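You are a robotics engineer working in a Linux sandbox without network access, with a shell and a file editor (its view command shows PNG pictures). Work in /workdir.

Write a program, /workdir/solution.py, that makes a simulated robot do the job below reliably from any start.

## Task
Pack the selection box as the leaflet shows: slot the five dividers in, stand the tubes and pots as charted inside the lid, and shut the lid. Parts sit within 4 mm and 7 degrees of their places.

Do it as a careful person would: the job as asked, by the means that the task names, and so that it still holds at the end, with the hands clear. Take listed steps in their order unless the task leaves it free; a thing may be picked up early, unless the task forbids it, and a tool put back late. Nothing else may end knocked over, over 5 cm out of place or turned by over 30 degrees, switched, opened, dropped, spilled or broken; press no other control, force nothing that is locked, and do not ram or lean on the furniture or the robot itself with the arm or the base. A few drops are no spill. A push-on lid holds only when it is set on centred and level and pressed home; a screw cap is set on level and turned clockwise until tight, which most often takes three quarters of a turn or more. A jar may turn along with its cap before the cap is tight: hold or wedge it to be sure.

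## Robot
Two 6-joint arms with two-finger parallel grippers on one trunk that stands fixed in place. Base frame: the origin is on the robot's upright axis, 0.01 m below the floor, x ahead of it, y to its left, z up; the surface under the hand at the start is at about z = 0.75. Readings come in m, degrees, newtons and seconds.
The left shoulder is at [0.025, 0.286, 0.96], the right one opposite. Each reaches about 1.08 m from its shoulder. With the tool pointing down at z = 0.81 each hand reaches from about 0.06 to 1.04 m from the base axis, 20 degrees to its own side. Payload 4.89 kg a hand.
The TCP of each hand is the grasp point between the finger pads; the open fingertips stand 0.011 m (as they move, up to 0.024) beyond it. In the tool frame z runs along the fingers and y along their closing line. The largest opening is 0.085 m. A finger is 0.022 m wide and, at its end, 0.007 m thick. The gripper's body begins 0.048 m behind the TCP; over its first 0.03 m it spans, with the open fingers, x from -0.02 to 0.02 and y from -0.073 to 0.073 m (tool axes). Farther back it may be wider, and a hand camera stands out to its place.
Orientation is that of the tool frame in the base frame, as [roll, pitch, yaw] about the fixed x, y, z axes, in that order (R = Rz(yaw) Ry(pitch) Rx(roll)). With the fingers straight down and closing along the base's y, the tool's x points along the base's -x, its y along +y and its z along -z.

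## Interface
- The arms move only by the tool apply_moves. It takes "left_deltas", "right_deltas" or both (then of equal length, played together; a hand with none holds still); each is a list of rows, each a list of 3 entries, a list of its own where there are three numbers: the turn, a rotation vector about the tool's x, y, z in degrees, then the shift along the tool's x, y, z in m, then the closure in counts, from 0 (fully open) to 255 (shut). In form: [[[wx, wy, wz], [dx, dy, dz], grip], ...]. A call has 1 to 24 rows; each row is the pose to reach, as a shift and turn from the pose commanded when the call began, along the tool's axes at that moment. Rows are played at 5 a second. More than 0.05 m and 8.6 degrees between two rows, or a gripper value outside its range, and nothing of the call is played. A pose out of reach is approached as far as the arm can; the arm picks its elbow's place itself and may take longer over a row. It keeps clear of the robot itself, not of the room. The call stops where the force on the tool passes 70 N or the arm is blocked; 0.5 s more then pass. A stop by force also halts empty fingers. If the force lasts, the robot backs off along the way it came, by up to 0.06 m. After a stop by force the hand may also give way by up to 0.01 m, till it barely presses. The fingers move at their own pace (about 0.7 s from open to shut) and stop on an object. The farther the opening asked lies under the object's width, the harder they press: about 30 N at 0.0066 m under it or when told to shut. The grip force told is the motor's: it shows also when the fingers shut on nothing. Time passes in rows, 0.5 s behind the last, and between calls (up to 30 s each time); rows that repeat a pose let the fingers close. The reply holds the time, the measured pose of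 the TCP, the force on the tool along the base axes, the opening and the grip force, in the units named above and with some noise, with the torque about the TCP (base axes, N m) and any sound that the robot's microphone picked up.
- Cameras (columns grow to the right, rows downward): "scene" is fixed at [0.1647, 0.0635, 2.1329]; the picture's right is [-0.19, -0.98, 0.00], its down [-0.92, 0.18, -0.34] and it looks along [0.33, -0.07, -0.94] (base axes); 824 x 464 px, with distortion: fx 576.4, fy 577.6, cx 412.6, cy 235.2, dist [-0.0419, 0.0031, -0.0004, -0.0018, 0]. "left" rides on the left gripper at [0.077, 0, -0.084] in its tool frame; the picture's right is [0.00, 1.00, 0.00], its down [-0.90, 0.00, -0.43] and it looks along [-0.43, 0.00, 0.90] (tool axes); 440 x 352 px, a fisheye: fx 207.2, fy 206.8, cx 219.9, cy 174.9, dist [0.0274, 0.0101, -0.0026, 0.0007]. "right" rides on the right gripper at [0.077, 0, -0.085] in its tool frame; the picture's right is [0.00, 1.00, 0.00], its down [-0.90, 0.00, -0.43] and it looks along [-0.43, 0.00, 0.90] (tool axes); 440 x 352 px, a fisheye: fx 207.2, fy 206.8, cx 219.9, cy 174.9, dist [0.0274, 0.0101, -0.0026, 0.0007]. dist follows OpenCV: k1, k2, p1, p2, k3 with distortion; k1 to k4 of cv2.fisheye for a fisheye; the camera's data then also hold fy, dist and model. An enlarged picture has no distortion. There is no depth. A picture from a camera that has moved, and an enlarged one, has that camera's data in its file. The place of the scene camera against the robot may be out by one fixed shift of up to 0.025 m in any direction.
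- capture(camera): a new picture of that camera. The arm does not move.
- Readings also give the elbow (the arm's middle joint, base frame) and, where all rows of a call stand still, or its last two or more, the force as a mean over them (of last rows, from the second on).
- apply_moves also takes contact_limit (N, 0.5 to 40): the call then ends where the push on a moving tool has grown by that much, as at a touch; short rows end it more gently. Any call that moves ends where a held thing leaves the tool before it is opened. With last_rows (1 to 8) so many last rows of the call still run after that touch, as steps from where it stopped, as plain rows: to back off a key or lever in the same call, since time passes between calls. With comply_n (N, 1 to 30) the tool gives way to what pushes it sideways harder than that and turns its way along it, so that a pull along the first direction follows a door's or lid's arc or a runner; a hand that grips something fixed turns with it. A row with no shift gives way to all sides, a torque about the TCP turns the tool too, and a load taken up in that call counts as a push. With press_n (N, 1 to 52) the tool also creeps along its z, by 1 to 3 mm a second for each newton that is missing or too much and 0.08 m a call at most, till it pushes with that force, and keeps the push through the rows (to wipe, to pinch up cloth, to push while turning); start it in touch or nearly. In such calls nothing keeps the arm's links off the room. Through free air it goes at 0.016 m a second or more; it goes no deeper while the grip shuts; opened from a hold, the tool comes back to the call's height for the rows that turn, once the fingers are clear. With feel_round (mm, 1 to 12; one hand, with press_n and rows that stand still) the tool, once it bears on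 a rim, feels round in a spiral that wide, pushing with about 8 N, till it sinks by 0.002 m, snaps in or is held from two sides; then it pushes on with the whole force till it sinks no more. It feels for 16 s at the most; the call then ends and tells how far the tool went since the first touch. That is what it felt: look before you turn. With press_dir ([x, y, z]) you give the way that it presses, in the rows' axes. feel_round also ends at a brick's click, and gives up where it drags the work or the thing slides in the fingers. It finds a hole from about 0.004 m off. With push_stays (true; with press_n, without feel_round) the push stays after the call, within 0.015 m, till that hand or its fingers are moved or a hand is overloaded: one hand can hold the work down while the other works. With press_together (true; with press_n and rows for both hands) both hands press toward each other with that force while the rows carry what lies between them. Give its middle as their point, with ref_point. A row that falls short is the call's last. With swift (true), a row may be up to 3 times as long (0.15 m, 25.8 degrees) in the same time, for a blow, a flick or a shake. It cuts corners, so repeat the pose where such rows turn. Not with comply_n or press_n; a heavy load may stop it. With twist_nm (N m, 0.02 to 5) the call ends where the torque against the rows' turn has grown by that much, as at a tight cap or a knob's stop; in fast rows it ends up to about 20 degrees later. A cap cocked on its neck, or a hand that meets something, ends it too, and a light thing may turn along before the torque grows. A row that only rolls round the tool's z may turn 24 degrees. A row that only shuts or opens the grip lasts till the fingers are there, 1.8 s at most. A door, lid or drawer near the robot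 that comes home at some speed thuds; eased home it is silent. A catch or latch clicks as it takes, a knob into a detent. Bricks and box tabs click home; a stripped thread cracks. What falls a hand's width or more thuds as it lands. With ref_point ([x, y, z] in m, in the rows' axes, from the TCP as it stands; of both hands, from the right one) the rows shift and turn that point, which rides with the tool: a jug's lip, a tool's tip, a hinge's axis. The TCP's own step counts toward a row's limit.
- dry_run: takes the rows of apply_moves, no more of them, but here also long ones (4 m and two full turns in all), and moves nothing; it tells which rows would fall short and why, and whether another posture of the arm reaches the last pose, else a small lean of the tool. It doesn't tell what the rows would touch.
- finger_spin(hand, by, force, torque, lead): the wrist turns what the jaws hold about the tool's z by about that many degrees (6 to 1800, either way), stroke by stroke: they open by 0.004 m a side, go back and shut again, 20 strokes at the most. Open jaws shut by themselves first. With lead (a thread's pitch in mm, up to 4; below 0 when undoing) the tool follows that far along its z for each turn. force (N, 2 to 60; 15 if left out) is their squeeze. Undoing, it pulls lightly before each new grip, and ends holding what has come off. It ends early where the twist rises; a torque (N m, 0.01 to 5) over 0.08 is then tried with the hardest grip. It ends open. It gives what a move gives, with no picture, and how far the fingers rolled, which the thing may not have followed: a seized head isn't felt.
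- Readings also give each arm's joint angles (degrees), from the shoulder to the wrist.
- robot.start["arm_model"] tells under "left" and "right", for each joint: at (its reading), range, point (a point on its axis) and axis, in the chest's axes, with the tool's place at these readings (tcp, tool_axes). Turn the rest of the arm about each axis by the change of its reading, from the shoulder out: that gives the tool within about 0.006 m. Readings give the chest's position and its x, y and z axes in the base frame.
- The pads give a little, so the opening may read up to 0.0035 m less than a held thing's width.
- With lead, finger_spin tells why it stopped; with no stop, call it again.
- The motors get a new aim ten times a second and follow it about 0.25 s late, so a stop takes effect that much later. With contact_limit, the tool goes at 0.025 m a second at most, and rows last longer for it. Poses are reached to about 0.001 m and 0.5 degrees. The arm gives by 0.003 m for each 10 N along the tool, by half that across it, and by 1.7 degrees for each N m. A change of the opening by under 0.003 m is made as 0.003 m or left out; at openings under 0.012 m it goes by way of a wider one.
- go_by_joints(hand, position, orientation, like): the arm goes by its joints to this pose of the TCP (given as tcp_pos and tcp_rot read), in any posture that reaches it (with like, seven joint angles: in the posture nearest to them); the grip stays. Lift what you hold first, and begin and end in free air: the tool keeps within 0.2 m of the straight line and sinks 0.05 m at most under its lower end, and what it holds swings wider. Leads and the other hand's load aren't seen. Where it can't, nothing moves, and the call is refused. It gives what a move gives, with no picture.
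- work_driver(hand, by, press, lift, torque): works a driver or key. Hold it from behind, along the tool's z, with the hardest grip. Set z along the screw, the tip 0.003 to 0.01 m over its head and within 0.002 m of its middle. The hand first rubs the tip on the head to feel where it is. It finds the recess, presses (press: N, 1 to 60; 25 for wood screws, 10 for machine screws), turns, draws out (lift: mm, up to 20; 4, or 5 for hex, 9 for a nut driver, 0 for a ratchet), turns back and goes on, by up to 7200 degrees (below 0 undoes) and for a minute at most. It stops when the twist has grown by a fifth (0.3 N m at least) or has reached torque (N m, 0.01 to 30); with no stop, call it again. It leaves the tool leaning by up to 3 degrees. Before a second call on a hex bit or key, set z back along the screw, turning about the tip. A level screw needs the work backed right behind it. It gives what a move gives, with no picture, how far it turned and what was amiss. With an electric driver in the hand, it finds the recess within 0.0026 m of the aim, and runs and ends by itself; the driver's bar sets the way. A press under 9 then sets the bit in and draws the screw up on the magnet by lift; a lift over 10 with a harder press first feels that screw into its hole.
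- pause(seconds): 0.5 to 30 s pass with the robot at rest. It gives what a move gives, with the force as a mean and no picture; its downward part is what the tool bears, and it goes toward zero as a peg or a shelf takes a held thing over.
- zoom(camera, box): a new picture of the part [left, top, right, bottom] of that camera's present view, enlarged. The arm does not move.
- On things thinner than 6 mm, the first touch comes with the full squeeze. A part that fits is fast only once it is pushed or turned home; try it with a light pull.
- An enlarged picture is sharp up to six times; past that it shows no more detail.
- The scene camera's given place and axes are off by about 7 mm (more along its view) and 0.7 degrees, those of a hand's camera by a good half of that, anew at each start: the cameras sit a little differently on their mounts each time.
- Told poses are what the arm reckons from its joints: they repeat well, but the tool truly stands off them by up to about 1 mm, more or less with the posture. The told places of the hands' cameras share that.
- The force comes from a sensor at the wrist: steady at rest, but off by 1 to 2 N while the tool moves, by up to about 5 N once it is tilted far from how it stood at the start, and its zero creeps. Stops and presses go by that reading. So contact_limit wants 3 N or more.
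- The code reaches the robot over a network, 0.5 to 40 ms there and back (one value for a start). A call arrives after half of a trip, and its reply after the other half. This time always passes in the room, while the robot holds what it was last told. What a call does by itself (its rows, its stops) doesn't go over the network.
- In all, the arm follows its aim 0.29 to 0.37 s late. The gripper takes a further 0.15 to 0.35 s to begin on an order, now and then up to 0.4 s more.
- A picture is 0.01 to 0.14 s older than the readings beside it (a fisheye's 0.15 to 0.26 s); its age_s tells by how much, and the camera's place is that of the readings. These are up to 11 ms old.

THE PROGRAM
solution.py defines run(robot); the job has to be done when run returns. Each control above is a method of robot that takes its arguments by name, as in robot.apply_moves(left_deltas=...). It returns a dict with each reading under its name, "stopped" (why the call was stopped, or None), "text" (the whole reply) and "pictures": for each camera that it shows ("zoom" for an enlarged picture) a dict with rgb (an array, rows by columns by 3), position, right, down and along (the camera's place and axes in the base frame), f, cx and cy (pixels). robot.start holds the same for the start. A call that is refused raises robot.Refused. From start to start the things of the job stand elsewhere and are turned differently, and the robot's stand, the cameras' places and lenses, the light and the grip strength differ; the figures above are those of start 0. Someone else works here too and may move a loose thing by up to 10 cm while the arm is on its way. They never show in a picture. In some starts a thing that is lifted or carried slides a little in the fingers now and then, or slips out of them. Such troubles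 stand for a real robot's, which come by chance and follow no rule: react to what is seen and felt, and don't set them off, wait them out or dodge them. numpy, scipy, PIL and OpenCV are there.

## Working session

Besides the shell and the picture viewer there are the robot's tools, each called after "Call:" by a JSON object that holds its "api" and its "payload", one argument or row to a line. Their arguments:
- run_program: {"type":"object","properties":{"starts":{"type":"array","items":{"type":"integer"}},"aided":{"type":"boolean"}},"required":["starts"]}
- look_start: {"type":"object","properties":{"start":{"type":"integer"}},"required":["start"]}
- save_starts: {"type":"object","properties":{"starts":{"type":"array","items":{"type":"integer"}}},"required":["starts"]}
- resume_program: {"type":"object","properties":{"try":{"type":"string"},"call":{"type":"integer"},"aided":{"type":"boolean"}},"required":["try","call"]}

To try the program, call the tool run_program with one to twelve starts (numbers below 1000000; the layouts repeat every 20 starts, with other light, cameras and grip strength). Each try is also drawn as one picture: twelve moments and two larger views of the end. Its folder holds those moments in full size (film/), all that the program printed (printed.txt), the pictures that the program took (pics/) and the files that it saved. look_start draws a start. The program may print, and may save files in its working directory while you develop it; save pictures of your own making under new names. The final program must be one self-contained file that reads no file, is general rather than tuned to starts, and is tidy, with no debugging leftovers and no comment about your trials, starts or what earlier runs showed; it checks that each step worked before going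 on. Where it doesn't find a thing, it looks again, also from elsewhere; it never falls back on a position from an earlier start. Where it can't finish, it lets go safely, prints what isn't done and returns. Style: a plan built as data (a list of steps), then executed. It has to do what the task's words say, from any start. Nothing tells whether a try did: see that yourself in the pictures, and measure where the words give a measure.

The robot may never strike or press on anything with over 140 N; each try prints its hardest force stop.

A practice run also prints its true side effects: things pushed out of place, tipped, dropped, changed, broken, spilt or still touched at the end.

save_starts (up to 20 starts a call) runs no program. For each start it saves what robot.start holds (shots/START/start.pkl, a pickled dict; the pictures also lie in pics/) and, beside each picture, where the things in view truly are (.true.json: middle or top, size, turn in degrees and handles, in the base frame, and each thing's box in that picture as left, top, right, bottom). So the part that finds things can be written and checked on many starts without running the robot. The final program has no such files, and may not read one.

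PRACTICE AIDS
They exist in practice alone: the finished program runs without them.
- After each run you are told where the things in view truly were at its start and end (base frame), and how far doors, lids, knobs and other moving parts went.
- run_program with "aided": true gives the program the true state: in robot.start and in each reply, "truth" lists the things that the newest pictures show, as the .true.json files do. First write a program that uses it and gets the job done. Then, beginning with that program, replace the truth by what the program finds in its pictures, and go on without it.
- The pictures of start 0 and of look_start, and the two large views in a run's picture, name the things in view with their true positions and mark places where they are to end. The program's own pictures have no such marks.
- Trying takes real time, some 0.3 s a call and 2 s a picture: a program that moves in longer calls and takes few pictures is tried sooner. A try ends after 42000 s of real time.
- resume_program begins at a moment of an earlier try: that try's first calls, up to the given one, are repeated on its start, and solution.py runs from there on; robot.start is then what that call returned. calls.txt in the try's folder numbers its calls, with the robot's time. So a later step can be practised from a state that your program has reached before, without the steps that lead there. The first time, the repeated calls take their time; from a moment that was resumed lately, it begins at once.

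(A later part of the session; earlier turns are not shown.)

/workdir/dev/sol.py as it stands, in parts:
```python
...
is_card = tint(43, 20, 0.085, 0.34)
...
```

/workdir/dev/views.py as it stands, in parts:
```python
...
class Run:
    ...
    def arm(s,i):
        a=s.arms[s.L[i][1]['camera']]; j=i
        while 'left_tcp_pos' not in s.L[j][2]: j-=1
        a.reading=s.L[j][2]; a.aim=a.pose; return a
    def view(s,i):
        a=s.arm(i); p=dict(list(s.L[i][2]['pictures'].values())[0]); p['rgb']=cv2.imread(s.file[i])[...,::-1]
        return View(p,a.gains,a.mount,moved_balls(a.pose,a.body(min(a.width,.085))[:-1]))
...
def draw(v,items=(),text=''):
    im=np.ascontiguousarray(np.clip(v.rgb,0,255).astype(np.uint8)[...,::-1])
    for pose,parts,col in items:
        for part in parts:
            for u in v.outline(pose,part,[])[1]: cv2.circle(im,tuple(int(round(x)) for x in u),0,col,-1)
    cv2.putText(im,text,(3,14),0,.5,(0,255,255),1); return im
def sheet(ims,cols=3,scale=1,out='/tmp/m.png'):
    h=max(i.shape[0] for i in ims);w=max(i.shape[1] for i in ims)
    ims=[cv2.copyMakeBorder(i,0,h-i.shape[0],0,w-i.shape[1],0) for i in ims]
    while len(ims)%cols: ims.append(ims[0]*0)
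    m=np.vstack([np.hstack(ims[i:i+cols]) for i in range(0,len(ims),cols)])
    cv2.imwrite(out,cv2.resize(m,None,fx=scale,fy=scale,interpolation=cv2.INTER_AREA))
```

Call:
{"api": "run_program", "payload": {
  "starts": [102,103,105,107,113,114,118,111],
  "aided": true
}}

```text
start 102: the program ran to its end; ended at 647 s after 362 calls; force stops 0; side effects: none; picture: runs/011_start102/film.png
truly, at the start (base frame, m): selection box middle [0.653, 0.06, 0.76], turned -79.0 degrees; long divider middle [0.547, 0.343, 0.766], turned -53.0 degrees; short divider middle [0.436, 0.336, 0.766], turned 37.0 degrees; short divider middle [0.461, 0.304, 0.766], turned 37.0 degrees; short divider middle [0.486, 0.271, 0.766], turned 37.0 degrees; short divider middle [0.511, 0.239, 0.766], turned 37.0 degrees; green straw tube middle [0.51, -0.242, 0.766], turned -156.0 degrees; purple straw tube middle [0.767, -0.154, 0.766], turned 12.0 degrees; red straw tube middle [0.685, -0.105, 0.766], turned 90.0 degrees; orange straw tube middle [0.644, -0.212, 0.766], turned 16.0 degrees; yellow straw tube middle [0.723, -0.258, 0.766], turned -147.0 degrees; red sherbet pot middle [0.546, -0.176, 0.765], turned -127.0 degrees; orange sherbet pot middle [0.767, -0.003, 0.765], turned -45.0 degrees; yellow sherbet pot middle [0.897, -0.176, 0.765], turned 119.0 degrees; green sherbet pot middle [0.796, -0.21, 0.765], turned 39.0 degrees; purple sherbet pot middle [0.943, -0.229, 0.765], turned -27.0 degrees
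truly, at the end (base frame, m): selection box middle [0.655, 0.056, 0.76], turned -79.0 degrees; long divider middle [0.655, 0.055, 0.762], turned -79.0 degrees; short divider middle [0.641, 0.125, 0.762], turned 11.0 degrees; short divider middle [0.65, 0.079, 0.762], turned 11.0 degrees; short divider middle [0.659, 0.033, 0.762], turned 11.0 degrees; short divider middle [0.669, -0.013, 0.762], turned 11.0 degrees; green straw tube middle [0.659, 0.152, 0.77], turned -160.0 degrees; purple straw tube middle [0.668, 0.107, 0.77], turned 23.0 degrees; red straw tube middle [0.678, 0.061, 0.77], turned 86.0 degrees; orange straw tube middle [0.687, 0.014, 0.77], turned 11.0 degrees; yellow straw tube middle [0.695, -0.029, 0.77], turned -150.0 degrees; red sherbet pot middle [0.614, 0.144, 0.769], turned -132.0 degrees; orange sherbet pot middle [0.623, 0.099, 0.769], turned -5.0 degrees; yellow sherbet pot middle [0.632, 0.051, 0.769], turned 139.0 degrees; green sherbet pot middle [0.642, 0.005, 0.769], turned 34.0 degrees; purple sherbet pot middle [0.651, -0.04, 0.769], turned -30.0 degrees
check the packing: no hand can get at the yellow tube
check the packing: no hand can get at the yellow tube
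check the packing: no hand can get at the yellow tube
check the packing: no hand can get at the yellow tube
Not done: check the packing; shut the lid

start 103: the program ran to its end; ended at 632 s after 377 calls; force stops 0; side effects: none; picture: runs/011_start103/film.png
truly, at the start (base frame, m): selection box middle [0.627, -0.108, 0.749], turned 3.0 degrees; long divider middle [0.664, 0.139, 0.755], turned -64.0 degrees; short divider middle [0.554, 0.153, 0.755], turned 26.0 degrees; short divider middle [0.572, 0.116, 0.755], turned 26.0 degrees; short divider middle [0.591, 0.08, 0.755], turned 26.0 degrees; short divider middle [0.609, 0.043, 0.755], turned 26.0 degrees; green straw tube middle [0.57, -0.193, 0.755], turned -89.0 degrees; purple straw tube middle [0.764, 0.091, 0.755], turned 180.0 degrees; red straw tube middle [0.834, -0.294, 0.755], turned -168.0 degrees; orange straw tube middle [0.788, -0.206, 0.755], turned -19.0 degrees; yellow straw tube middle [0.887, -0.048, 0.755], turned -90.0 degrees; red sherbet pot middle [0.648, -0.368, 0.754], turned 158.0 degrees; orange sherbet pot middle [0.68, -0.224, 0.754], turned -35.0 degrees; yellow sherbet pot middle [0.587, -0.312, 0.754], turned 95.0 degrees; green sherbet pot middle [0.794, -0.397, 0.754], turned 162.0 degrees; purple sherbet pot middle [0.855, -0.174, 0.754], turned -115.0 degrees
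truly, at the end (base frame, m): selection box middle [0.629, -0.106, 0.749], turned 3.0 degrees; long divider middle [0.629, -0.106, 0.751], turned 3.0 degrees; short divider middle [0.559, -0.11, 0.751], turned 93.0 degrees; short divider middle [0.606, -0.107, 0.751], turned 93.0 degrees; short divider middle [0.652, -0.105, 0.751], turned 93.0 degrees; short divider middle [0.699, -0.102, 0.751], turned 93.0 degrees; green straw tube middle [0.534, -0.088, 0.759], turned -85.0 degrees; purple straw tube middle [0.58, -0.085, 0.759], turned -177.0 degrees; red straw tube middle [0.628, -0.082, 0.759], turned -165.0 degrees; orange straw tube middle [0.675, -0.081, 0.759], turned -16.0 degrees; yellow straw tube middle [0.721, -0.077, 0.759], turned -102.0 degrees; red sherbet pot middle [0.536, -0.136, 0.758], turned 162.0 degrees; orange sherbet pot middle [0.584, -0.131, 0.758], turned -33.0 degrees; yellow sherbet pot middle [0.631, -0.13, 0.758], turned 98.0 degrees; green sherbet pot middle [0.677, -0.127, 0.758], turned 164.0 degrees
The box is packed and shut.

start 105: the program ran to its end; ended at 1045 s after 564 calls; force stops 1, the hardest at 85 N; side effects: none; picture: runs/011_start105/film.png
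truly, at the start (base frame, m): selection box middle [0.588, 0.04, 0.755], turned -57.0 degrees; long divider middle [0.703, 0.314, 0.761], turned -71.0 degrees; short divider middle [0.597, 0.342, 0.761], turned 19.0 degrees; short divider middle [0.61, 0.303, 0.761], turned 19.0 degrees; short divider middle [0.623, 0.264, 0.761], turned 19.0 degrees; short divider middle [0.636, 0.226, 0.761], turned 19.0 degrees; green straw tube middle [0.789, -0.209, 0.761], turned 162.0 degrees; purple straw tube middle [0.802, -0.003, 0.761], turned 89.0 degrees; red straw tube middle [0.588, -0.244, 0.761], turned 23.0 degrees; orange straw tube middle [0.81, -0.059, 0.761], turned -88.0 degrees; yellow straw tube middle [0.581, -0.141, 0.761], turned -83.0 degrees; red sherbet pot middle [0.94, -0.142, 0.76], turned -6.0 degrees; orange sherbet pot middle [0.89, -0.245, 0.76], turned -124.0 degrees; yellow sherbet pot middle [0.775, -0.15, 0.76], turned -87.0 degrees; green sherbet pot middle [0.738, 0.002, 0.76], turned 21.0 degrees; purple sherbet pot middle [0.713, -0.236, 0.76], turned -93.0 degrees
truly, at the end (base frame, m): selection box middle [0.588, 0.04, 0.755], turned -57.0 degrees; long divider middle [0.589, 0.04, 0.757], turned -57.0 degrees; short divider middle [0.597, 0.342, 0.761], turned 19.0 degrees; short divider middle [0.61, 0.303, 0.761], turned 19.0 degrees; short divider middle [0.623, 0.264, 0.761], turned 19.0 degrees; short divider middle [0.636, 0.226, 0.761], turned 19.0 degrees; green straw tube middle [0.789, -0.209, 0.761], turned 162.0 degrees; purple straw tube middle [0.802, -0.003, 0.761], turned 89.0 degrees; red straw tube middle [0.588, -0.244, 0.761], turned 23.0 degrees; orange straw tube middle [0.81, -0.059, 0.761], turned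 -88.0 degrees; yellow straw tube middle [0.581, -0.141, 0.761], turned -83.0 degrees; red sherbet pot middle [0.94, -0.142, 0.76], turned -6.0 degrees; orange sherbet pot middle [0.89, -0.245, 0.76], turned -124.0 degrees; yellow sherbet pot middle [0.775, -0.15, 0.76], turned -87.0 degrees; green sherbet pot middle [0.738, 0.002, 0.76], turned 21.0 degrees; purple sherbet pot middle [0.713, -0.236, 0.76], turned -93.0 degrees
slot in the long divider: the fingers missed the long divider
slot in the long divider: stopped in row 9 (right hand): the force on the tool passed its limit at 85 N (the readings are from after the stop); the commanded pose is now the measured one
slot in the long divider: no hand can get at the long divider
slot in the long divider: no hand can get at the long divider
Not done: slot in the long divider; slot in short divider 1; slot in short divider 2; slot in short divider 3; slot in short divider 4; fill cell 1 of the back row; fill cell 2 of the back row; fill cell 3 of the back row; fill cell 4 of the back row; fill cell 5 of the back row; fill cell 1 of the front row; fill cell 2 of the front row; fill cell 3 of the front row; fill cell 4 of the front row; fill cell 5 of the front row; check the packing; shut the lid

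start 107: the program ran to its end; ended at 764 s after 441 calls; force stops 0; side effects: none; picture: runs/011_start107/film.png
truly, at the start (base frame, m): selection box middle [0.741, 0.078, 0.758], turned -76.0 degrees; long divider middle [0.734, 0.396, 0.764], turned -48.0 degrees; short divider middle [0.625, 0.38, 0.764], turned 42.0 degrees; short divider middle [0.653, 0.349, 0.764], turned 42.0 degrees; short divider middle [0.68, 0.319, 0.764], turned 42.0 degrees; short divider middle [0.708, 0.289, 0.764], turned 42.0 degrees; green straw tube middle [0.739, -0.255, 0.764], turned -80.0 degrees; purple straw tube middle [0.968, 0.051, 0.764], turned -138.0 degrees; red straw tube middle [0.812, -0.184, 0.764], turned -161.0 degrees; orange straw tube middle [0.718, -0.102, 0.764], turned 133.0 degrees; yellow straw tube middle [0.916, -0.039, 0.764], turned 127.0 degrees; red sherbet pot middle [0.66, -0.097, 0.763], turned -88.0 degrees; orange sherbet pot middle [0.871, 0.057, 0.763], turned 27.0 degrees; yellow sherbet pot middle [1.016, -0.083, 0.763], turned -92.0 degrees; green sherbet pot middle [0.636, 0.072, 0.763], turned 79.0 degrees; purple sherbet pot middle [0.856, -0.133, 0.763], turned 79.0 degrees
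truly, at the end (base frame, m): selection box middle [0.74, 0.078, 0.758], turned -77.0 degrees; long divider middle [0.74, 0.078, 0.76], turned -77.0 degrees; short divider middle [0.724, 0.147, 0.76], turned 13.0 degrees; short divider middle [0.735, 0.101, 0.76], turned 13.0 degrees; short divider middle [0.746, 0.055, 0.76], turned 13.0 degrees; short divider middle [0.757, 0.01, 0.76], turned 13.0 degrees; green straw tube middle [0.742, 0.175, 0.768], turned -82.0 degrees; red straw tube middle [0.763, 0.084, 0.768], turned -163.0 degrees; orange straw tube middle [0.774, 0.038, 0.768], turned 130.0 degrees; red sherbet pot middle [0.698, 0.164, 0.767], turned -88.0 degrees; yellow sherbet pot middle [0.718, 0.073, 0.767], turned -64.0 degrees; green sherbet pot middle [0.729, 0.028, 0.767], turned 76.0 degrees; purple sherbet pot middle [0.74, -0.018, 0.767], turned 79.0 degrees; teal t-shirt middle [0.542, 0.755, 0.744], its own corners (two of the hem, then the upper outer ends) [[0.338, 0.512, 0.744], [0.244, 0.865, 0.745], [0.595, 1.053, 0.745], [0.736, 0.522, 0.745]], the middle of its top edge [0.759, 0.813, 0.744], 100% lying open
The box is packed and shut.

start 113: the program ran to its end; ended at 862 s after 437 calls; force stops 0; side effects: none; picture: runs/011_start113/film.png
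truly, at the start (base frame, m): selection box middle [0.81, -0.246, 0.749], turned 83.0 degrees; long divider middle [0.902, 0.038, 0.755], turned -125.0 degrees; short divider middle [0.863, 0.142, 0.755], turned -35.0 degrees; short divider middle [0.839, 0.108, 0.755], turned -35.0 degrees; short divider middle [0.815, 0.075, 0.755], turned -35.0 degrees; short divider middle [0.791, 0.041, 0.755], turned -35.0 degrees; green straw tube middle [0.76, -0.44, 0.755], turned 163.0 degrees; purple straw tube middle [0.497, -0.233, 0.755], turned 32.0 degrees; red straw tube middle [0.446, -0.433, 0.755], turned 106.0 degrees; orange straw tube middle [0.47, -0.366, 0.755], turned 156.0 degrees; yellow straw tube middle [0.706, -0.486, 0.755], turned 59.0 degrees; red sherbet pot middle [0.635, -0.268, 0.754], turned -47.0 degrees; orange sherbet pot middle [0.692, -0.188, 0.754], turned 8.0 degrees; yellow sherbet pot middle [0.659, -0.351, 0.754], turned -77.0 degrees; green sherbet pot middle [0.827, -0.428, 0.754], turned -65.0 degrees; purple sherbet pot middle [0.61, -0.08, 0.754], turned 161.0 degrees
truly, at the end (base frame, m): selection box middle [0.81, -0.246, 0.749], turned 83.0 degrees; long divider middle [0.811, -0.246, 0.751], turned -97.0 degrees; short divider middle [0.863, 0.142, 0.755], turned -36.0 degrees; short divider middle [0.839, 0.108, 0.755], turned -36.0 degrees; short divider middle [0.815, 0.075, 0.755], turned -36.0 degrees; short divider middle [0.791, 0.042, 0.755], turned -36.0 degrees; green straw tube middle [0.76, -0.44, 0.755], turned 163.0 degrees; purple straw tube middle [0.497, -0.233, 0.755], turned 32.0 degrees; red straw tube middle [0.446, -0.433, 0.755], turned 106.0 degrees; orange straw tube middle [0.47, -0.366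, 0.755], turned 156.0 degrees; yellow straw tube middle [0.706, -0.486, 0.755], turned 59.0 degrees; red sherbet pot middle [0.635, -0.268, 0.754], turned -47.0 degrees; orange sherbet pot middle [0.692, -0.188, 0.754], turned 8.0 degrees; yellow sherbet pot middle [0.659, -0.351, 0.754], turned -77.0 degrees; green sherbet pot middle [0.827, -0.428, 0.754], turned -65.0 degrees; purple sherbet pot middle [0.61, -0.08, 0.754], turned 161.0 degrees
slot in the long divider: the long divider could not be made out
slot in the long divider: not to be seen: long divider
slot in the long divider: no hand can get at the long divider
slot in the long divider: no hand can get at the long divider
Not done: slot in the long divider; slot in short divider 1; slot in short divider 2; slot in short divider 3; slot in short divider 4; fill cell 1 of the back row; fill cell 2 of the back row; fill cell 3 of the back row; fill cell 4 of the back row; fill cell 5 of the back row; fill cell 1 of the front row; fill cell 2 of the front row; fill cell 3 of the front row; fill cell 4 of the front row; fill cell 5 of the front row; check the packing; shut the lid

start 114: the program ran to its end; ended at 691 s after 412 calls; force stops 0; side effects: none; picture: runs/011_start114/film.png
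truly, at the start (base frame, m): selection box middle [0.649, -0.015, 0.76], turned -3.0 degrees; long divider middle [0.83, 0.171, 0.766], turned -79.0 degrees; short divider middle [0.728, 0.214, 0.766], turned 11.0 degrees; short divider middle [0.736, 0.174, 0.766], turned 11.0 degrees; short divider middle [0.744, 0.134, 0.766], turned 11.0 degrees; short divider middle [0.751, 0.093, 0.766], turned 11.0 degrees; green straw tube middle [0.533, -0.106, 0.766], turned -153.0 degrees; purple straw tube middle [0.697, -0.152, 0.766], turned 92.0 degrees; red straw tube middle [0.88, -0.039, 0.766], turned -15.0 degrees; orange straw tube middle [0.568, -0.319, 0.766], turned -160.0 degrees; yellow straw tube middle [0.641, -0.29, 0.766], turned 120.0 degrees; red sherbet pot middle [0.689, -0.234, 0.766], turned -132.0 degrees; orange sherbet pot middle [0.646, -0.364, 0.766], turned -148.0 degrees; yellow sherbet pot middle [0.923, -0.343, 0.766], turned -129.0 degrees; green sherbet pot middle [0.836, -0.289, 0.766], turned -28.0 degrees; purple sherbet pot middle [0.798, -0.416, 0.766], turned 105.0 degrees
truly, at the end (base frame, m): selection box middle [0.649, -0.015, 0.76], turned -3.0 degrees; long divider middle [0.649, -0.014, 0.762], turned -2.0 degrees; short divider middle [0.578, -0.011, 0.762], turned 88.0 degrees; short divider middle [0.625, -0.014, 0.762], turned 88.0 degrees; short divider middle [0.672, -0.015, 0.762], turned -93.0 degrees; short divider middle [0.719, -0.017, 0.762], turned -93.0 degrees; green straw tube middle [0.556, 0.012, 0.77], turned -157.0 degrees; purple straw tube middle [0.603, 0.011, 0.77], turned 89.0 degrees; red straw tube middle [0.649, 0.008, 0.77], turned -18.0 degrees; orange straw tube middle [0.696,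 0.008, 0.77], turned -162.0 degrees; yellow straw tube middle [0.743, 0.006, 0.77], turned 132.0 degrees; red sherbet pot middle [0.553, -0.033, 0.77], turned -133.0 degrees; orange sherbet pot middle [0.601, -0.036, 0.77], turned -150.0 degrees; yellow sherbet pot middle [0.648, -0.037, 0.77], turned -132.0 degrees; green sherbet pot middle [0.695, -0.04, 0.77], turned -31.0 degrees; purple sherbet pot middle [0.742, -0.041, 0.77], turned 103.0 degrees
The box is packed and shut.

start 118: the program ran to its end; ended at 448 s after 260 calls; force stops 0; side effects: none; picture: runs/011_start118/film.png
truly, at the start (base frame, m): selection box middle [0.723, 0.232, 0.756], turned -82.0 degrees; long divider middle [0.744, 0.489, 0.762], turned -109.0 degrees; short divider middle [0.678, 0.577, 0.762], turned -19.0 degrees; short divider middle [0.664, 0.539, 0.762], turned -19.0 degrees; short divider middle [0.651, 0.5, 0.762], turned -19.0 degrees; short divider middle [0.637, 0.461, 0.762], turned -19.0 degrees; green straw tube middle [0.577, -0.03, 0.762], turned 15.0 degrees; red straw tube middle [0.9, 0.057, 0.762], turned 26.0 degrees; orange straw tube middle [1.058, 0.114, 0.762], turned -136.0 degrees; yellow straw tube middle [0.604, 0.248, 0.762], turned 12.0 degrees; red sherbet pot middle [0.665, -0.014, 0.762], turned -100.0 degrees; orange sherbet pot middle [0.822, 0.005, 0.762], turned -146.0 degrees; yellow sherbet pot middle [0.802, 0.074, 0.762], turned 75.0 degrees; green sherbet pot middle [0.577, 0.182, 0.762], turned 90.0 degrees; purple sherbet pot middle [0.859, -0.07, 0.762], turned -13.0 degrees; powder hopper middle [0.855, -0.221, 0.778], turned 13.0 degrees
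truly, at the end (base frame, m): selection box middle [0.695, 0.241, 0.756], turned -91.0 degrees; long divider middle [0.695, 0.241, 0.758], turned -91.0 degrees; short divider middle [0.697, 0.312, 0.758], turned -1.0 degrees; short divider middle [0.696, 0.264, 0.758], turned -1.0 degrees; short divider middle [0.694, 0.218, 0.758], turned -2.0 degrees; short divider middle [0.693, 0.171, 0.758], turned -1.0 degrees; green straw tube middle [0.721, 0.334, 0.766], turned 9.0 degrees; purple straw tube middle [0.719, 0.288, 0.766], turned -94.0 degrees; red straw tube middle [0.718, 0.24, 0.766], turned 24.0 degrees; orange straw tube middle [1.058, 0.114, 0.762], turned -136.0 degrees; yellow straw tube middle [0.604, 0.248, 0.762], turned 12.0 degrees; red sherbet pot middle [0.665, -0.014, 0.762], turned -100.0 degrees; orange sherbet pot middle [0.822, 0.005, 0.762], turned -146.0 degrees; yellow sherbet pot middle [0.802, 0.074, 0.762], turned 75.0 degrees; green sherbet pot middle [0.577, 0.182, 0.762], turned 90.0 degrees; purple sherbet pot middle [0.859, -0.07, 0.762], turned -13.0 degrees
truly, parts that move: selection box lid turns from 0 (shut) to 112 (open) degrees: 112 at the start, 112 to 119.2 on the way, 119.2 at the end
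fill cell 2 of the back row: the box had moved
fill cell 4 of the back row: no hand can get at the orange tube
fill cell 4 of the back row: no hand can get at the orange tube
fill cell 4 of the back row: no hand can get at the orange tube
fill cell 4 of the back row: no hand can get at the orange tube
Not done: fill cell 4 of the back row; fill cell 5 of the back row; fill cell 1 of the front row; fill cell 2 of the front row; fill cell 3 of the front row; fill cell 4 of the front row; fill cell 5 of the front row; check the packing; shut the lid

start 111: the program ran to its end; ended at 811 s after 433 calls; force stops 0; side effects: none; picture: runs/011_start111/film.png
truly, at the start (base frame, m): selection box middle [0.773, 0.111, 0.754], turned -90.0 degrees; long divider middle [0.856, 0.361, 0.76], turned -77.0 degrees; short divider middle [0.753, 0.401, 0.76], turned 13.0 degrees; short divider middle [0.762, 0.361, 0.76], turned 13.0 degrees; short divider middle [0.771, 0.321, 0.76], turned 13.0 degrees; short divider middle [0.78, 0.281, 0.76], turned 13.0 degrees; green straw tube middle [0.929, -0.093, 0.76], turned -53.0 degrees; purple straw tube middle [0.941, 0.188, 0.76], turned 14.0 degrees; red straw tube middle [0.836, -0.081, 0.76], turned 72.0 degrees; orange straw tube middle [0.648, -0.048, 0.76], turned 116.0 degrees; yellow straw tube middle [1.009, -0.117, 0.76], turned -9.0 degrees; red sherbet pot middle [0.901, 0.131, 0.759], turned -136.0 degrees; orange sherbet pot middle [0.748, -0.082, 0.759], turned 51.0 degrees; yellow sherbet pot middle [0.898, -0.015, 0.759], turned -98.0 degrees; green sherbet pot middle [0.667, 0.041, 0.759], turned 133.0 degrees; purple sherbet pot middle [0.594, -0.185, 0.759], turned -56.0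 degrees
truly, at the end (base frame, m): selection box middle [0.774, 0.113, 0.754], turned -90.0 degrees; long divider middle [0.773, 0.113, 0.756], turned -90.0 degrees; short divider middle [0.753, 0.401, 0.76], turned 13.0 degrees; short divider middle [0.762, 0.361, 0.76], turned 13.0 degrees; short divider middle [0.771, 0.321, 0.76], turned 13.0 degrees; short divider middle [0.78, 0.281, 0.76], turned 13.0 degrees; green straw tube middle [0.929, -0.093, 0.76], turned -53.0 degrees; purple straw tube middle [0.941, 0.188, 0.76], turned 14.0 degrees; red straw tube middle [0.836, -0.081, 0.76], turned 72.0 degrees; orange straw tube middle [0.648, -0.048, 0.76], turned 116.0 degrees; yellow straw tube middle [1.009, -0.117, 0.76], turned -9.0 degrees; red sherbet pot middle [0.901, 0.131, 0.759], turned -136.0 degrees; orange sherbet pot middle [0.748, -0.082, 0.759], turned 51.0 degrees; yellow sherbet pot middle [0.898, -0.015, 0.759], turned -98.0 degrees; green sherbet pot middle [0.667, 0.041, 0.759], turned 133.0 degrees; purple sherbet pot middle [0.594, -0.185, 0.759], turned -56.0 degrees
slot in the long divider: the fingers missed the long divider
slot in the long divider: the fingers missed the long divider
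slot in the long divider: the fingers missed the long divider
slot in the long divider: the fingers missed the long divider
Not done: slot in the long divider; slot in short divider 1; slot in short divider 2; slot in short divider 3; slot in short divider 4; fill cell 1 of the back row; fill cell 2 of the back row; fill cell 3 of the back row; fill cell 4 of the back row; fill cell 5 of the back row; fill cell 1 of the front row; fill cell 2 of the front row; fill cell 3 of the front row; fill cell 4 of the front row; fill cell 5 of the front row; check the packing; shut the lid
```

```bash
cd /workdir && for s in 105 111 113; do echo == $s; grep -v 'cand\|chart' runs/011_start$s/log.txt | cut -c1-230 | head -42; done
```

```text
== 105
[0] search box [0.584 0.038] -56 1.082
[0] search leaflet [0.888 0.13 ] 3 0.9632
[4] fit_box [0.6724 7.7978 0.9345] -1.14 1 100
[4] fit_box [-0.0026  0.0531  0.1031] 0.01184 1 160
[21] fit_box [ 0.712  -3.0889 -7.5072] -0.03852 0.942 699
[21] mount [0.3332 0.2702 2.6886] [-0.7253 -0.2302  0.0618] box [0.5887 0.0396 0.7385] -57.17
[39] fit_box [-0.0469  0.0509  0.5438] 0.01014 0.938 696
[39] mount [-2.4746 -1.1824  7.0268] [ 0.1651 -0.0036  0.027 ] box [0.5887 0.0396 0.7391] -57.16
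[39] search divider holder [0.632 0.29 ] 20 0.4666
[42] fit_holder 0.9375 150
[42] filled [np.float64(1.8), np.float64(1.7), np.float64(1.9), np.float64(4.93)]
[72] patches green pot []
[76] PLAN long divider left 0.8 tilt 0 w 0.0027 -0.045 -71.39 0.022 [0. 0. 0.]
[79] refit long divider [0.3408 0.3882] 0.5875 94 TRUE [-0.8 -0.5  0.3] tilt 0
[81] gripped False 0.0003517 0.0024 26.8
[85] fit_box [-0.4008 -0.016   0.    ] -0.01032 1 92
[87] in_hand long divider [-0.5135 -0.0294 -0.0189] 0.19 0.5196 53 was [-0.9 -0.1 -0.2] tilt 0 TRUE [-0.4 -0.  -0.1] tilt 0
[90]    ! apply_moves stopped in row 15 (left hand): the force on the tool changed by as much as was asked; the  {}
[90] seat [ 0.1994 -0.0438 -0.319 ] 0.0024
[94] refit long divider [ 0.6446 -0.9123] 0.2908 41 TRUE [-0.9  0.4 -0.1] tilt 0
[94] PLACED long divider [ 0.3  0.5 -0.1] tilt 0 False
[97] patches long divider [[ 0.6665  0.2097]
 [ 0.5746 -0.1486]]
[106] LOCATE long divider -244.8 0.01946 8 [14.6, 17.2] 87.45 TRUE [  54.2   34.  -199.4] tilt 0
[116] LOCATE long divider -258.9 0 0 [23.9, 10.5] 89.9 TRUE [-64.7  24.  197.1] tilt 0
[119] patches long divider [[ 0.6986  0.252 ]
 [ 0.5863  0.0354]
 [ 0.6238 -0.0247]
 [ 0.7727 -0.132 ]]
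[132] LOCATE long divider -138.9 0.4763 201 [2.3, 13.9] 19.02 TRUE [-1.9  4.7  1.5] tilt 0
[143] LOCATE long divider -246.7 0 0 [33.7, 21.3] 89.96 TRUE [-17.1 -23.9 -11.3] tilt 0
[146] patches long divider [[0.5979 0.0265]
 [0.5634 0.2628]
 [0.263  0.1257]]
[158] LOCATE long divider -254.9 0.02335 6 [40.0, 24.2] 90.82 TRUE [181.8  24.8  -5.6] tilt 0
[161] patches long divider [[ 0.8854 -0.2318]
 [ 0.6811 -0.3424]
 [ 0.5739 -0.1376]]
[172] LOCATE long divider 2257 0.1276 50 [6.9, 9.0] 54.47 TRUE [ -87.2  278.1 -360.1] tilt 0
[175] patches long divider [[ 0.587  -0.1386]
 [ 0.3307 -0.0265]
 [ 0.3573 -0.2363]
== 111
[0] search box [0.76 0.11] -88 1.035
[0] search leaflet [0.996 0.142] 3 0.9332
[4] fit_box [ 0.4638  9.0635 -5.693 ] -1.726 0.9904 103
[4] fit_box [0.0052 0.0313 0.1095] -0.02746 0.9938 159
[21] fit_box [-0.6638  4.7199 -0.9357] -0.111 0.9432 482
[21] mount [-0.3695  1.5633  5.6015] [ 0.0313  0.4459 -0.3005] box [0.7738 0.1105 0.7385] -89.86
[38] fit_box [-0.2466 -0.2862 -0.0448] -0.07325 0.9309 741
[38] mount [1.5868 2.247  1.9673] [-0.2747 -0.1396  0.1366] box [0.7735 0.1108 0.7384] -89.94
[38] search divider holder [0.78  0.342] 10 0.5411
[41] fit_holder 0.9062 145
[41] filled [np.float64(1.83), np.float64(1.7), np.float64(1.97), np.float64(4.93)]
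[60] PLAN long divider left 0.8 tilt 0 w 0.0027 -0.045 -77.58 0.022 [0. 0. 0.]
[65] refit long divider [ 0.8282 -2.2165] 0.6813 109 TRUE [-3.2 -0.3 -0. ] tilt 0
[67] gripped False 0.000467 0.0023 19.5
[71] fit_box [ 0.0022 -0.136   0.    ] -0.002822 0.9873 78
[73] in_hand long divider [-0.6987  0.013  -0.0209] 0.1679 0.6316 60 was [-2.9  0.  -0.2] tilt 0 TRUE [-2.2 -0.  -0.2] tilt 0
[76]    ! apply_moves stopped in row 8 (left hand): the force on the tool changed by as much as was asked; the c {}
[76] seat [ 0.3466 -0.4971 24.2785] 0.0023
[77]    ! apply_moves stopped in row 4 (left hand): the force on the tool changed by as much as was asked; the c {}
[77] seat [ 0.9466 -0.4971 22.6785] 0.0023
[78] seat [-0.2534  0.1029 -0.8215] 0.0023
[82] refit long divider [-0.1309 -0.2566] 0.2789 41 TRUE [-2.5 -0.3 -0.4] tilt 0
[82] PLACED long divider [-2.2 -0.4 -0.4] tilt 0 False
[85] patches long divider [[0.838  0.2705]
 [0.7731 0.169 ]]
[94] LOCATE long divider -250.8 0 0 [18.2, 49.9] 90 TRUE [ 32.  -21.2  13.4] tilt 0
[103] LOCATE long divider 367 0 0 [1.8, 1.6] 95.88 TRUE [105.7  25.4  26. ] tilt 0
[107] patches long divider [[ 0.9016 -0.0021]]
[119] LOCATE long divider -262.5 0.05484 17 [0.2, 0.4] 176.3 TRUE [  85.2 -138.4   -7.2] tilt 0
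[124] patches long divider [[ 0.7913  0.4247]
 [ 0.8681  0.3356]
 [ 0.7855  0.3436]
 [ 0.7385  0.3368]
 [ 0.8995  0.0063]
 [ 0.6696  0.0598]
 [ 0.9675 -0.2191]
 [ 0.4252  0.0892]]
[133] LOCATE long divider 443.4 0.1399 47 [11.5, 8.6] 24.67 TRUE [ -64.9 -119.1  -49.2] tilt 0
[136] patches long divider [[ 0.774   0.1175]
 [ 0.8895 -0.2415]
 [ 0.8829 -0.022 ]]
[145] LOCATE long divider -55.56 0 0 [4.8, 4.5] 24.7 TRUE [-46.6 -52.9  28.6] tilt 0
== 113
[0] search box [ 0.812 -0.258] 80 0.7094
[0] search leaflet [ 0.944 -0.25 ] -18 0.8151
[4] fit_box [ 8.3668  8.733  -6.082 ] 3.111 1 99
[4] fit_box [-0.0195  0.1493  0.1694] -0.02528 0.9938 159
[19] fit_box [ 3.2022 -5.8323 -5.9878] -0.5439 0.9906 734
[19] mount [0.7919 3.4121 7.7478] [0.1393 0.0953 0.62  ] box [ 0.8109 -0.2458  0.7331] 82.54
[38] fit_box [ 0.6138  0.5235 -0.026 ] 0.06595 0.9374 584
[38] mount [-1.8102 -2.3472 -3.6977] [-0.001  -0.4424  0.1175] box [ 0.8104 -0.2451  0.7331] 82.61
[38] search divider holder [0.84 0.07] 55 0.5097
[41] fit_holder 0.8875 142
[41] filled [np.float64(1.77), np.float64(2.0), np.float64(4.93), np.float64(1.8)]
[62] PLAN long divider right 1.033 tilt 7 w 0.0027 -0.0479 54.05 0.022 [0. 0. 0.]
[65] refit long divider [ 1.3273 -0.9574] 0.2625 42 TRUE [ 0.5 -0.6  0.3] tilt 0
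[65] MOVED long divider
[68] patches long divider [[0.8938 0.0185]]
[80] LOCATE long divider 1639 0.4625 222 [6.1, 43.9] 0.3964 TRUE [ 0.2 -0.3  2.3] tilt 0
[80] PLAN long divider right 1.057 tilt 7.298 w 0.0027 -0.0479 53.99 0.022 [0. 0. 0.]
[86] refit long divider [ 0.0038 -0.0018] 0.1812 29 TRUE [ 0.2 -0.3  2.3] tilt 0
[86] MOVED long divider
[89] patches long divider [[0.8926 0.0155]]
[101] LOCATE long divider 1657 0.4854 233 [18.7, 7.2] 0.7273 TRUE [ 4.  -0.   1.9] tilt 0
[101] PLAN long divider right 1.076 tilt 7.587 w 0.0027 -0.0479 54.3 0.022 [0. 0. 0.]
[107] refit long divider [ 0.652 -0.477] 0.2 32 TRUE [4.  0.8 1.9] tilt 0
[107] MOVED long divider
[110] patches long divider [[0.894  0.0173]]
[122] LOCATE long divider 1649 0.5 240 [9.0, 5.7] 178.2 TRUE [-5.5 -0.3 -0.5] tilt 0
[122] PLAN long divider left 1.269 tilt 1.814 w 0.0027 0.1003 54.99 0.022 [0. 0. 0.]
[125] refit long divider [ 0.6309 -0.3993] 0.3375 54 TRUE [-5.4  0.5 -0.5] tilt 0
[125] MOVED long divider
[125] FAIL slot in the long divider the long divider could not be made out
[128] patches long divider [[0.9051 0.0451]
 [0.791  0.0273]]
[137] LOCATE long divider 2265 0.6937 333 [60.6, 10.2] 5.28 TRUE [0.  1.6 0.1] tilt 0
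[137] PLAN long divider right 1.376 tilt 5.28 w 0.0027 -0.045 54.34 0.022 [0. 0. 0.]
[142] refit long divider [ 0.7941 -0.5772] 0.4625 74 TRUE [0.  0.6 0.1] tilt 0
[144] gripped False 0.0001778 0.0023 34.2
[148] fit_box [-0.4415 -0.4079  0.    ] -0.04261 1 66
[150] in_hand long divider [ 1.03   -0.3797 -0.0171] 0.3866 0.3043 35 was [ 0.1 -0.2 -0.1] tilt 0 TRUE [-0.9  0.2 -0. ] tilt 0
[153] seat [ 0.1526 -0.5796 -0.2341] 0.0023
[157] refit long divider [0.8779 0.8439] 0.2449 36 TRUE [-1.3  0.5 -0.1] tilt 0
[157] PLACED long divider [-0.4 -0.3 -0.1] tilt 0 False
[160] patches long divider [[ 0.6555 -0.3376]
```

```bash
cd /workdir && cat dev/views.py; ls runs/011_start113/pics | head -30; grep -n "is_card\|is_pale" /tmp/src_old/*.py
```

```text
import sys,pickle,glob,re; sys.path[:0]=['dev','.']
from sol import *
import sol
class Run:
    def __init__(s,d):
        s.d=d; s.L=pickle.load(open(d+'/rec.pkl','rb')); s.log=open(d+'/log.txt').read().split('\n')
        fs=sorted([f for f in glob.glob(d+'/pics/*.png') if '/000_' not in f],key=lambda f:int(f.split('/')[-1].split('_')[0]))
        s.idx=[i for i,(n,k,r) in enumerate(s.L) if i and r.get('pictures')]
        s.file=dict(zip(s.idx,fs)); s.mount={}
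        for l in s.log:
            m=re.match(r'\[(\d+)\] mount \[(.*?)\] \[(.*?)\]',l)
            if m: s.mount[s.L[int(m[1])][1]['camera']]=nudge(np.r_[np.fromstring(m[2],sep=' ')/1e3,np.fromstring(m[3],sep=' ')])
        class R: start=s.L[0][2]
        s.robot=R(); s.arms={n:Arm(R(),n) for n in('left','right')}
        for n,m in s.mount.items(): s.arms[n].mount=m
    def arm(s,i):
        a=s.arms[s.L[i][1]['camera']]; j=i
        while 'left_tcp_pos' not in s.L[j][2]: j-=1
        a.reading=s.L[j][2]; a.aim=a.pose; return a
    def view(s,i):
        a=s.arm(i); p=dict(list(s.L[i][2]['pictures'].values())[0]); p['rgb']=cv2.imread(s.file[i])[...,::-1]
        return View(p,a.gains,a.mount,moved_balls(a.pose,a.body(min(a.width,.085))[:-1]))
    def truth(s,i,name):
        w=name.split(); return [t for t in s.L[i][2].get('truth') or [] if all(x in t['name'] for x in w)]
    def lines(s,pat):
        return [(int(l[1:l.index(']')]),l) for l in s.log if l.startswith('[') and re.search(pat,l)]
def draw(v,items=(),text=''):
    im=np.ascontiguousarray(np.clip(v.rgb,0,255).astype(np.uint8)[...,::-1])
    for pose,parts,col in items:
        for part in parts:
            for u in v.outline(pose,part,[])[1]: cv2.circle(im,tuple(int(round(x)) for x in u),0,col,-1)
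    cv2.putText(im,text,(3,14),0,.5,(0,255,255),1); return im
def sheet(ims,cols=3,scale=1,out='/tmp/m.png'):
    h=max(i.shape[0] for i in ims);w=max(i.shape[1] for i in ims)
    ims=[cv2.copyMakeBorder(i,0,h-i.shape[0],0,w-i.shape[1],0) for i in ims]
    while len(ims)%cols: ims.append(ims[0]*0)
    m=np.vstack([np.hstack(ims[i:i+cols]) for i in range(0,len(ims),cols)])
    cv2.imwrite(out,cv2.resize(m,None,fx=scale,fy=scale,interpolation=cv2.INTER_AREA))
000_left.json
000_left.png
000_right.json
000_right.png
000_scene.json
000_scene.png
005_zoom.json
005_zoom.png
009_zoom.json
009_zoom.png
013_zoom.json
013_zoom.png
016_zoom.json
016_zoom.png
020_zoom.json
020_zoom.png
024_zoom.json
024_zoom.png
032_zoom.json
032_zoom.png
035_zoom.json
035_zoom.png
040_zoom.json
040_zoom.png
044_zoom.json
044_zoom.png
048_zoom.json
048_zoom.png
051_zoom.json
051_zoom.png
/tmp/src_old/20_vision.py:13:def is_pale(rgb):
/tmp/src_old/20_vision.py:19:is_card = tint(43, 20, 0.085, 0.34)
/tmp/src_old/40_parts.py:26:                                        lattice((0.002 - half, half - 0.002), faces, [0])]), is_card)]
/tmp/src_old/40_parts.py:54:                           Shape(circle(0.009, h), is_pale)]
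/tmp/src_old/40_parts.py:85:    pale = fill(is_pale(colours), 0, 0.006)
/tmp/src_old/60_survey.py:119:            return sum(is_pale(view.colours(apply(seat, top))).mean() for seat in self.seats())
```

```bash
cd /workdir && cat > dev/t7.py <<'E'
from views import *
ims=[]
for s,i in ((113,65),(113,157),(105,79),(105,94),(111,65),(111,82)):
    r=Run(f'runs/011_start{s}'); v=r.view(i)
    im=draw(v,text=f'{s} {i}'); ims.append(im)
    m=im.copy(); m[is_card(v.smooth)]=(0,255,0); ims.append(m)
    print(r.arm(i).gains, v.rgb.shape)
sheet(ims,4,1)
E
python3 dev/t7.py
```

```text
[1.0284553  0.97115386 1.0031898 ] (440, 440, 3)
[1.0284553  0.97115386 1.0031898 ] (440, 440, 3)
[0.94022983 0.9901235  1.08      ] (440, 440, 3)
[0.94022983 0.9901235  1.08      ] (440, 440, 3)
[0.99792963 0.9831933  1.0196079 ] (440, 440, 3)
[0.99792963 0.9831933  1.0196079 ] (440, 440, 3)
```

View /tmp/m.png

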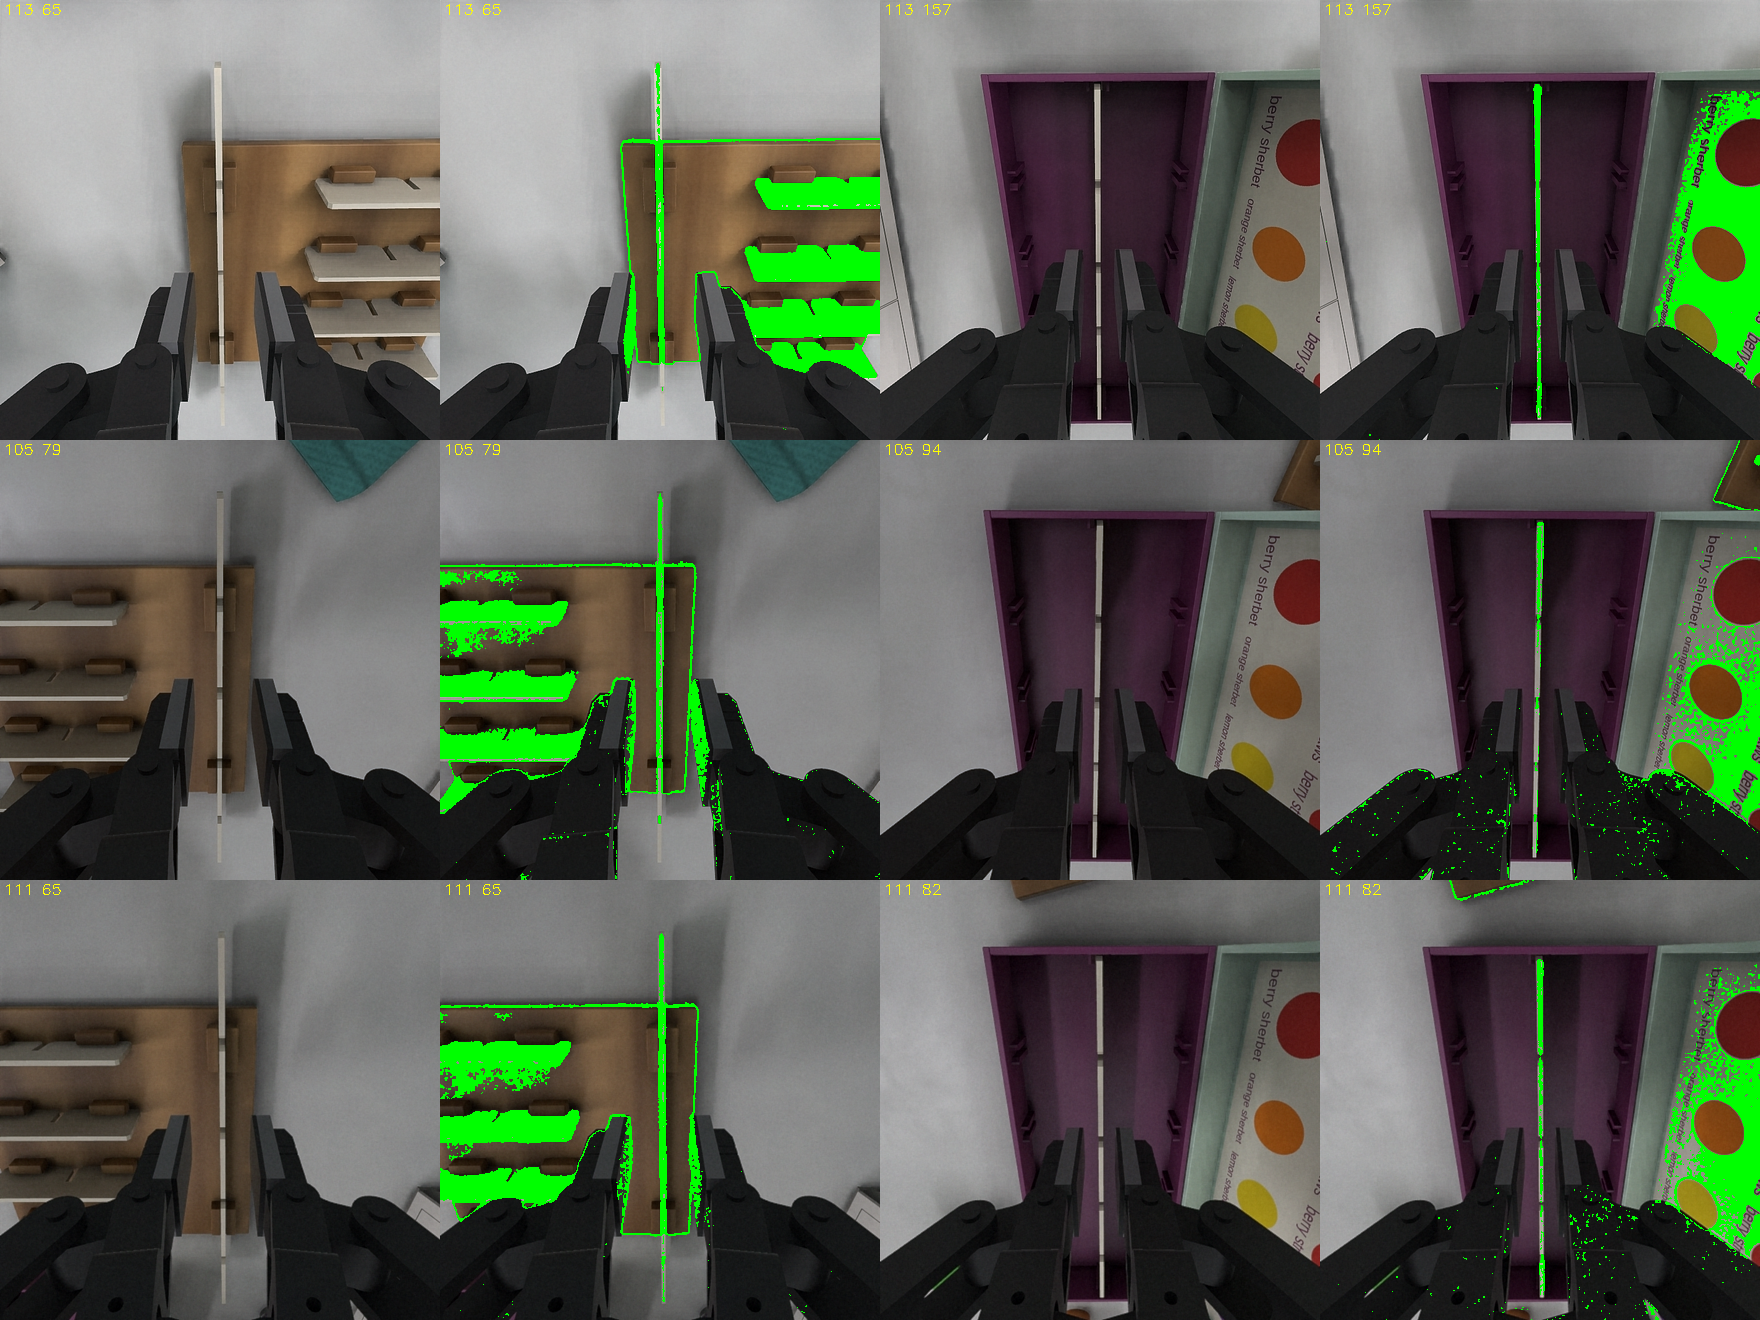

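```bash
cd /workdir && grep -v 'cand\|chart' runs/011_start118/log.txt | cut -c1-170 | grep -v "apply_moves" | tail -48; echo; grep 'PLACED\|INSPECT\|pressed\|lid' runs/011_start102/log.txt | cut -c1-150
```

```text
[153] gripped False 0.0001767 0.0025 32.3
[157] fit_box [-6.1813 -0.1575  0.    ] -0.17 0.9932 145
[159] in_hand short divider [ 0.8767  0.2233 -0.1426] 0.1886 0.8384 83 was [-0.  -0.5 -1.1] tilt 2 TRUE [-0.9 -0.7 -1. ] tilt 2
[162] seat [ 0.9381 -0.3528  2.4571] 0.0025
[166] refit short divider [ 1.6703 -0.5573] 0.8783 101 TRUE [ 0.3  0.3 -0.1] tilt 0
[168] pressed -0.06434
[169] PLACED short divider [ 1.9 -0.5 -0.1] tilt 0 True
[169] PLAN short divider left 0.8 tilt 0 w 0.0027 0.021 -19.06 0.022 [0. 0. 0.]
[173] refit short divider [1.0798 0.5876] 0.9375 150 TRUE [-0.9 -0.7  0.3] tilt 0
[175] gripped False 0.001012 0.0025 31.7
[179] fit_box [0.1734 2.6935 0.    ] 0.6062 0.9868 75
[181] in_hand short divider [-0.0284  0.6304 -0.0144] 0.1958 0.9406 95 was [-1.1  0.2  0.9] tilt 0 TRUE [-1.  -0.4  0.9] tilt 0
[184] seat [ 0.2226 -0.3959 -0.6145] 0.0025
[188] refit short divider [1.4016 0.545 ] 0.7615 83 TRUE [-2.2 -0.3 -0.1] tilt 0
[190] pressed -0.01362
[191] PLACED short divider [-0.7  0.  -0.1] tilt 0 True
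[191] PLAN green tube left 0.8 tilt 0 w 0.029 -2.836e-18 15 0.055 [0. 0. 0.]
[196] gripped False 0.000893 0.0293 29.3
[200] fit_box [-0.0679  0.1175  0.    ] 0.1478 1 108
[202] in_hand green tube [0.6313 0.1948 0.8739] 0.3517 0.9949 194 was [-0.8 -0.1  0.7] tilt 0 TRUE [-1.4 -0.3 -0.2] tilt 0
[205] seat [ 0.2247 -0.0062  0.3722] 0.0289
[209] refit green tube [-0.2204 -0.0943] 1 230 TRUE [ 0.4 -1.1 -0.1] tilt 0
[209] PLACED green tube [ 0.5 -1.3 -0.1] tilt 0 True
[209] PLAN purple tube left 2.91 tilt 8 w 0.029 0.0002225 29.74 0.055 [0.039  0.0225 0.0045]
[213] refit purple tube [-0.428  -0.8767] 0.5755 141 TRUE [-0.4  0.2 -0.1] tilt 0
[219] gripped False 0.0006974 0.0289 29.6
[223] fit_box [-2.6457  0.7907  0.    ] -0.006016 0.04478 6
[226] search box [0.688 0.246] -92 0.5377
[229] fit_box [4.6023 8.7297 0.    ] 0.5507 0.9906 105
[229] fit_box [-0.0025  0.0369  0.    ] -0.002487 0.9938 159
[229] FAIL fill cell 2 of the back row the box had moved
[232] fit_box [-0.3676 -1.1807  0.    ] 0.01055 1 130
[234] in_hand purple tube [0.3522 0.4171 0.0361] 0.1452 1 195 was [-0.1 -0.1 -0.1] tilt 0 TRUE [-0.5 -0.6 -0.2] tilt 0
[237] seat [ 0.4989 -0.2467  0.0358] 0.0289
[241] refit purple tube [-0.0968  0.7099] 1 233 TRUE [ 0.4 -0.9 -0.1] tilt 0
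[241] PLACED purple tube [-0.3 -1.  -0.1] tilt 0 True
[241] PLAN red tube left 1.6 tilt 24 w 0.029 -0.006418 27.43 0.055 [0. 0. 0.]
[246] gripped False 0.0007357 0.0293 29.8
[250] fit_box [0.1241 0.4352 0.    ] -0.0117 0.9537 103
[252] in_hand red tube [0.1159 0.5769 0.2294] 0.08965 0.9695 191 was [-1.  -0.1 -0. ] tilt 0 TRUE [-1.1 -0.7 -0.3] tilt 0
[255] seat [-0.0175 -0.0544  0.3201] 0.0293
[259] refit red tube [-0.3932  0.1594] 0.9867 223 TRUE [ 0.9 -0.8 -0.1] tilt 0
[259] PLACED red tube [ 0.8 -1.2 -0.1] tilt 0 True
[259] FAIL fill cell 4 of the back row no hand can get at the orange tube
[259] FAIL fill cell 4 of the back row no hand can get at the orange tube
[259] FAIL fill cell 4 of the back row no hand can get at the orange tube
[259] FAIL fill cell 4 of the back row no hand can get at the orange tube
[260] cpu 30.56

[81] pressed -0.4524
[82] PLACED long divider [0.1 0.2 0.7] tilt 0 True
[102] pressed -0.3718
[103] PLACED short divider [ 0.1 -0.3  0.7] tilt 0 True
[123] pressed -0.1833
[124] PLACED short divider [-1.1 -0.   0.7] tilt 0 True
[144] pressed -0.4573
[145] PLACED short divider [-0.6 -1.5  0.7] tilt 0 True
[166] pressed -0.3718
[167] PLACED short divider [ 0.1 -0.9  0.7] tilt 0 True
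[185] PLACED green tube [ 1.1 -0.6  0.7] tilt 0 True
[204] PLACED purple tube [-0.2  0.3  0.7] tilt 0 True
[222] PLACED red tube [ 0.9 -0.3  0.7] tilt 0 True
[240] PLACED orange tube [ 1.1 -0.7  0.7] tilt 0 True
[258] PLACED yellow tube [ 0.4 -0.8  0.7] tilt 0 True
[276] PLACED red pot [ 0.7 -0.2  0.2] tilt 0 True
[299] PLACED orange pot [-0.1 -0.6  0.2] tilt 0 True
[318] PLACED yellow pot [1.5 0.1 0.2] tilt 0 True
[336] PLACED green pot [1.3 0.6 0.2] tilt 0 True
[355] PLACED purple pot [0.2 0.9 0.2] tilt 0 True
[358] INSPECT [0.2, 0.6, 2.5, 0.6, 0.9, 0.6, 1.5, 0.6, 1.5, 1.1]
```

View /workdir/runs/011_start118/film.png

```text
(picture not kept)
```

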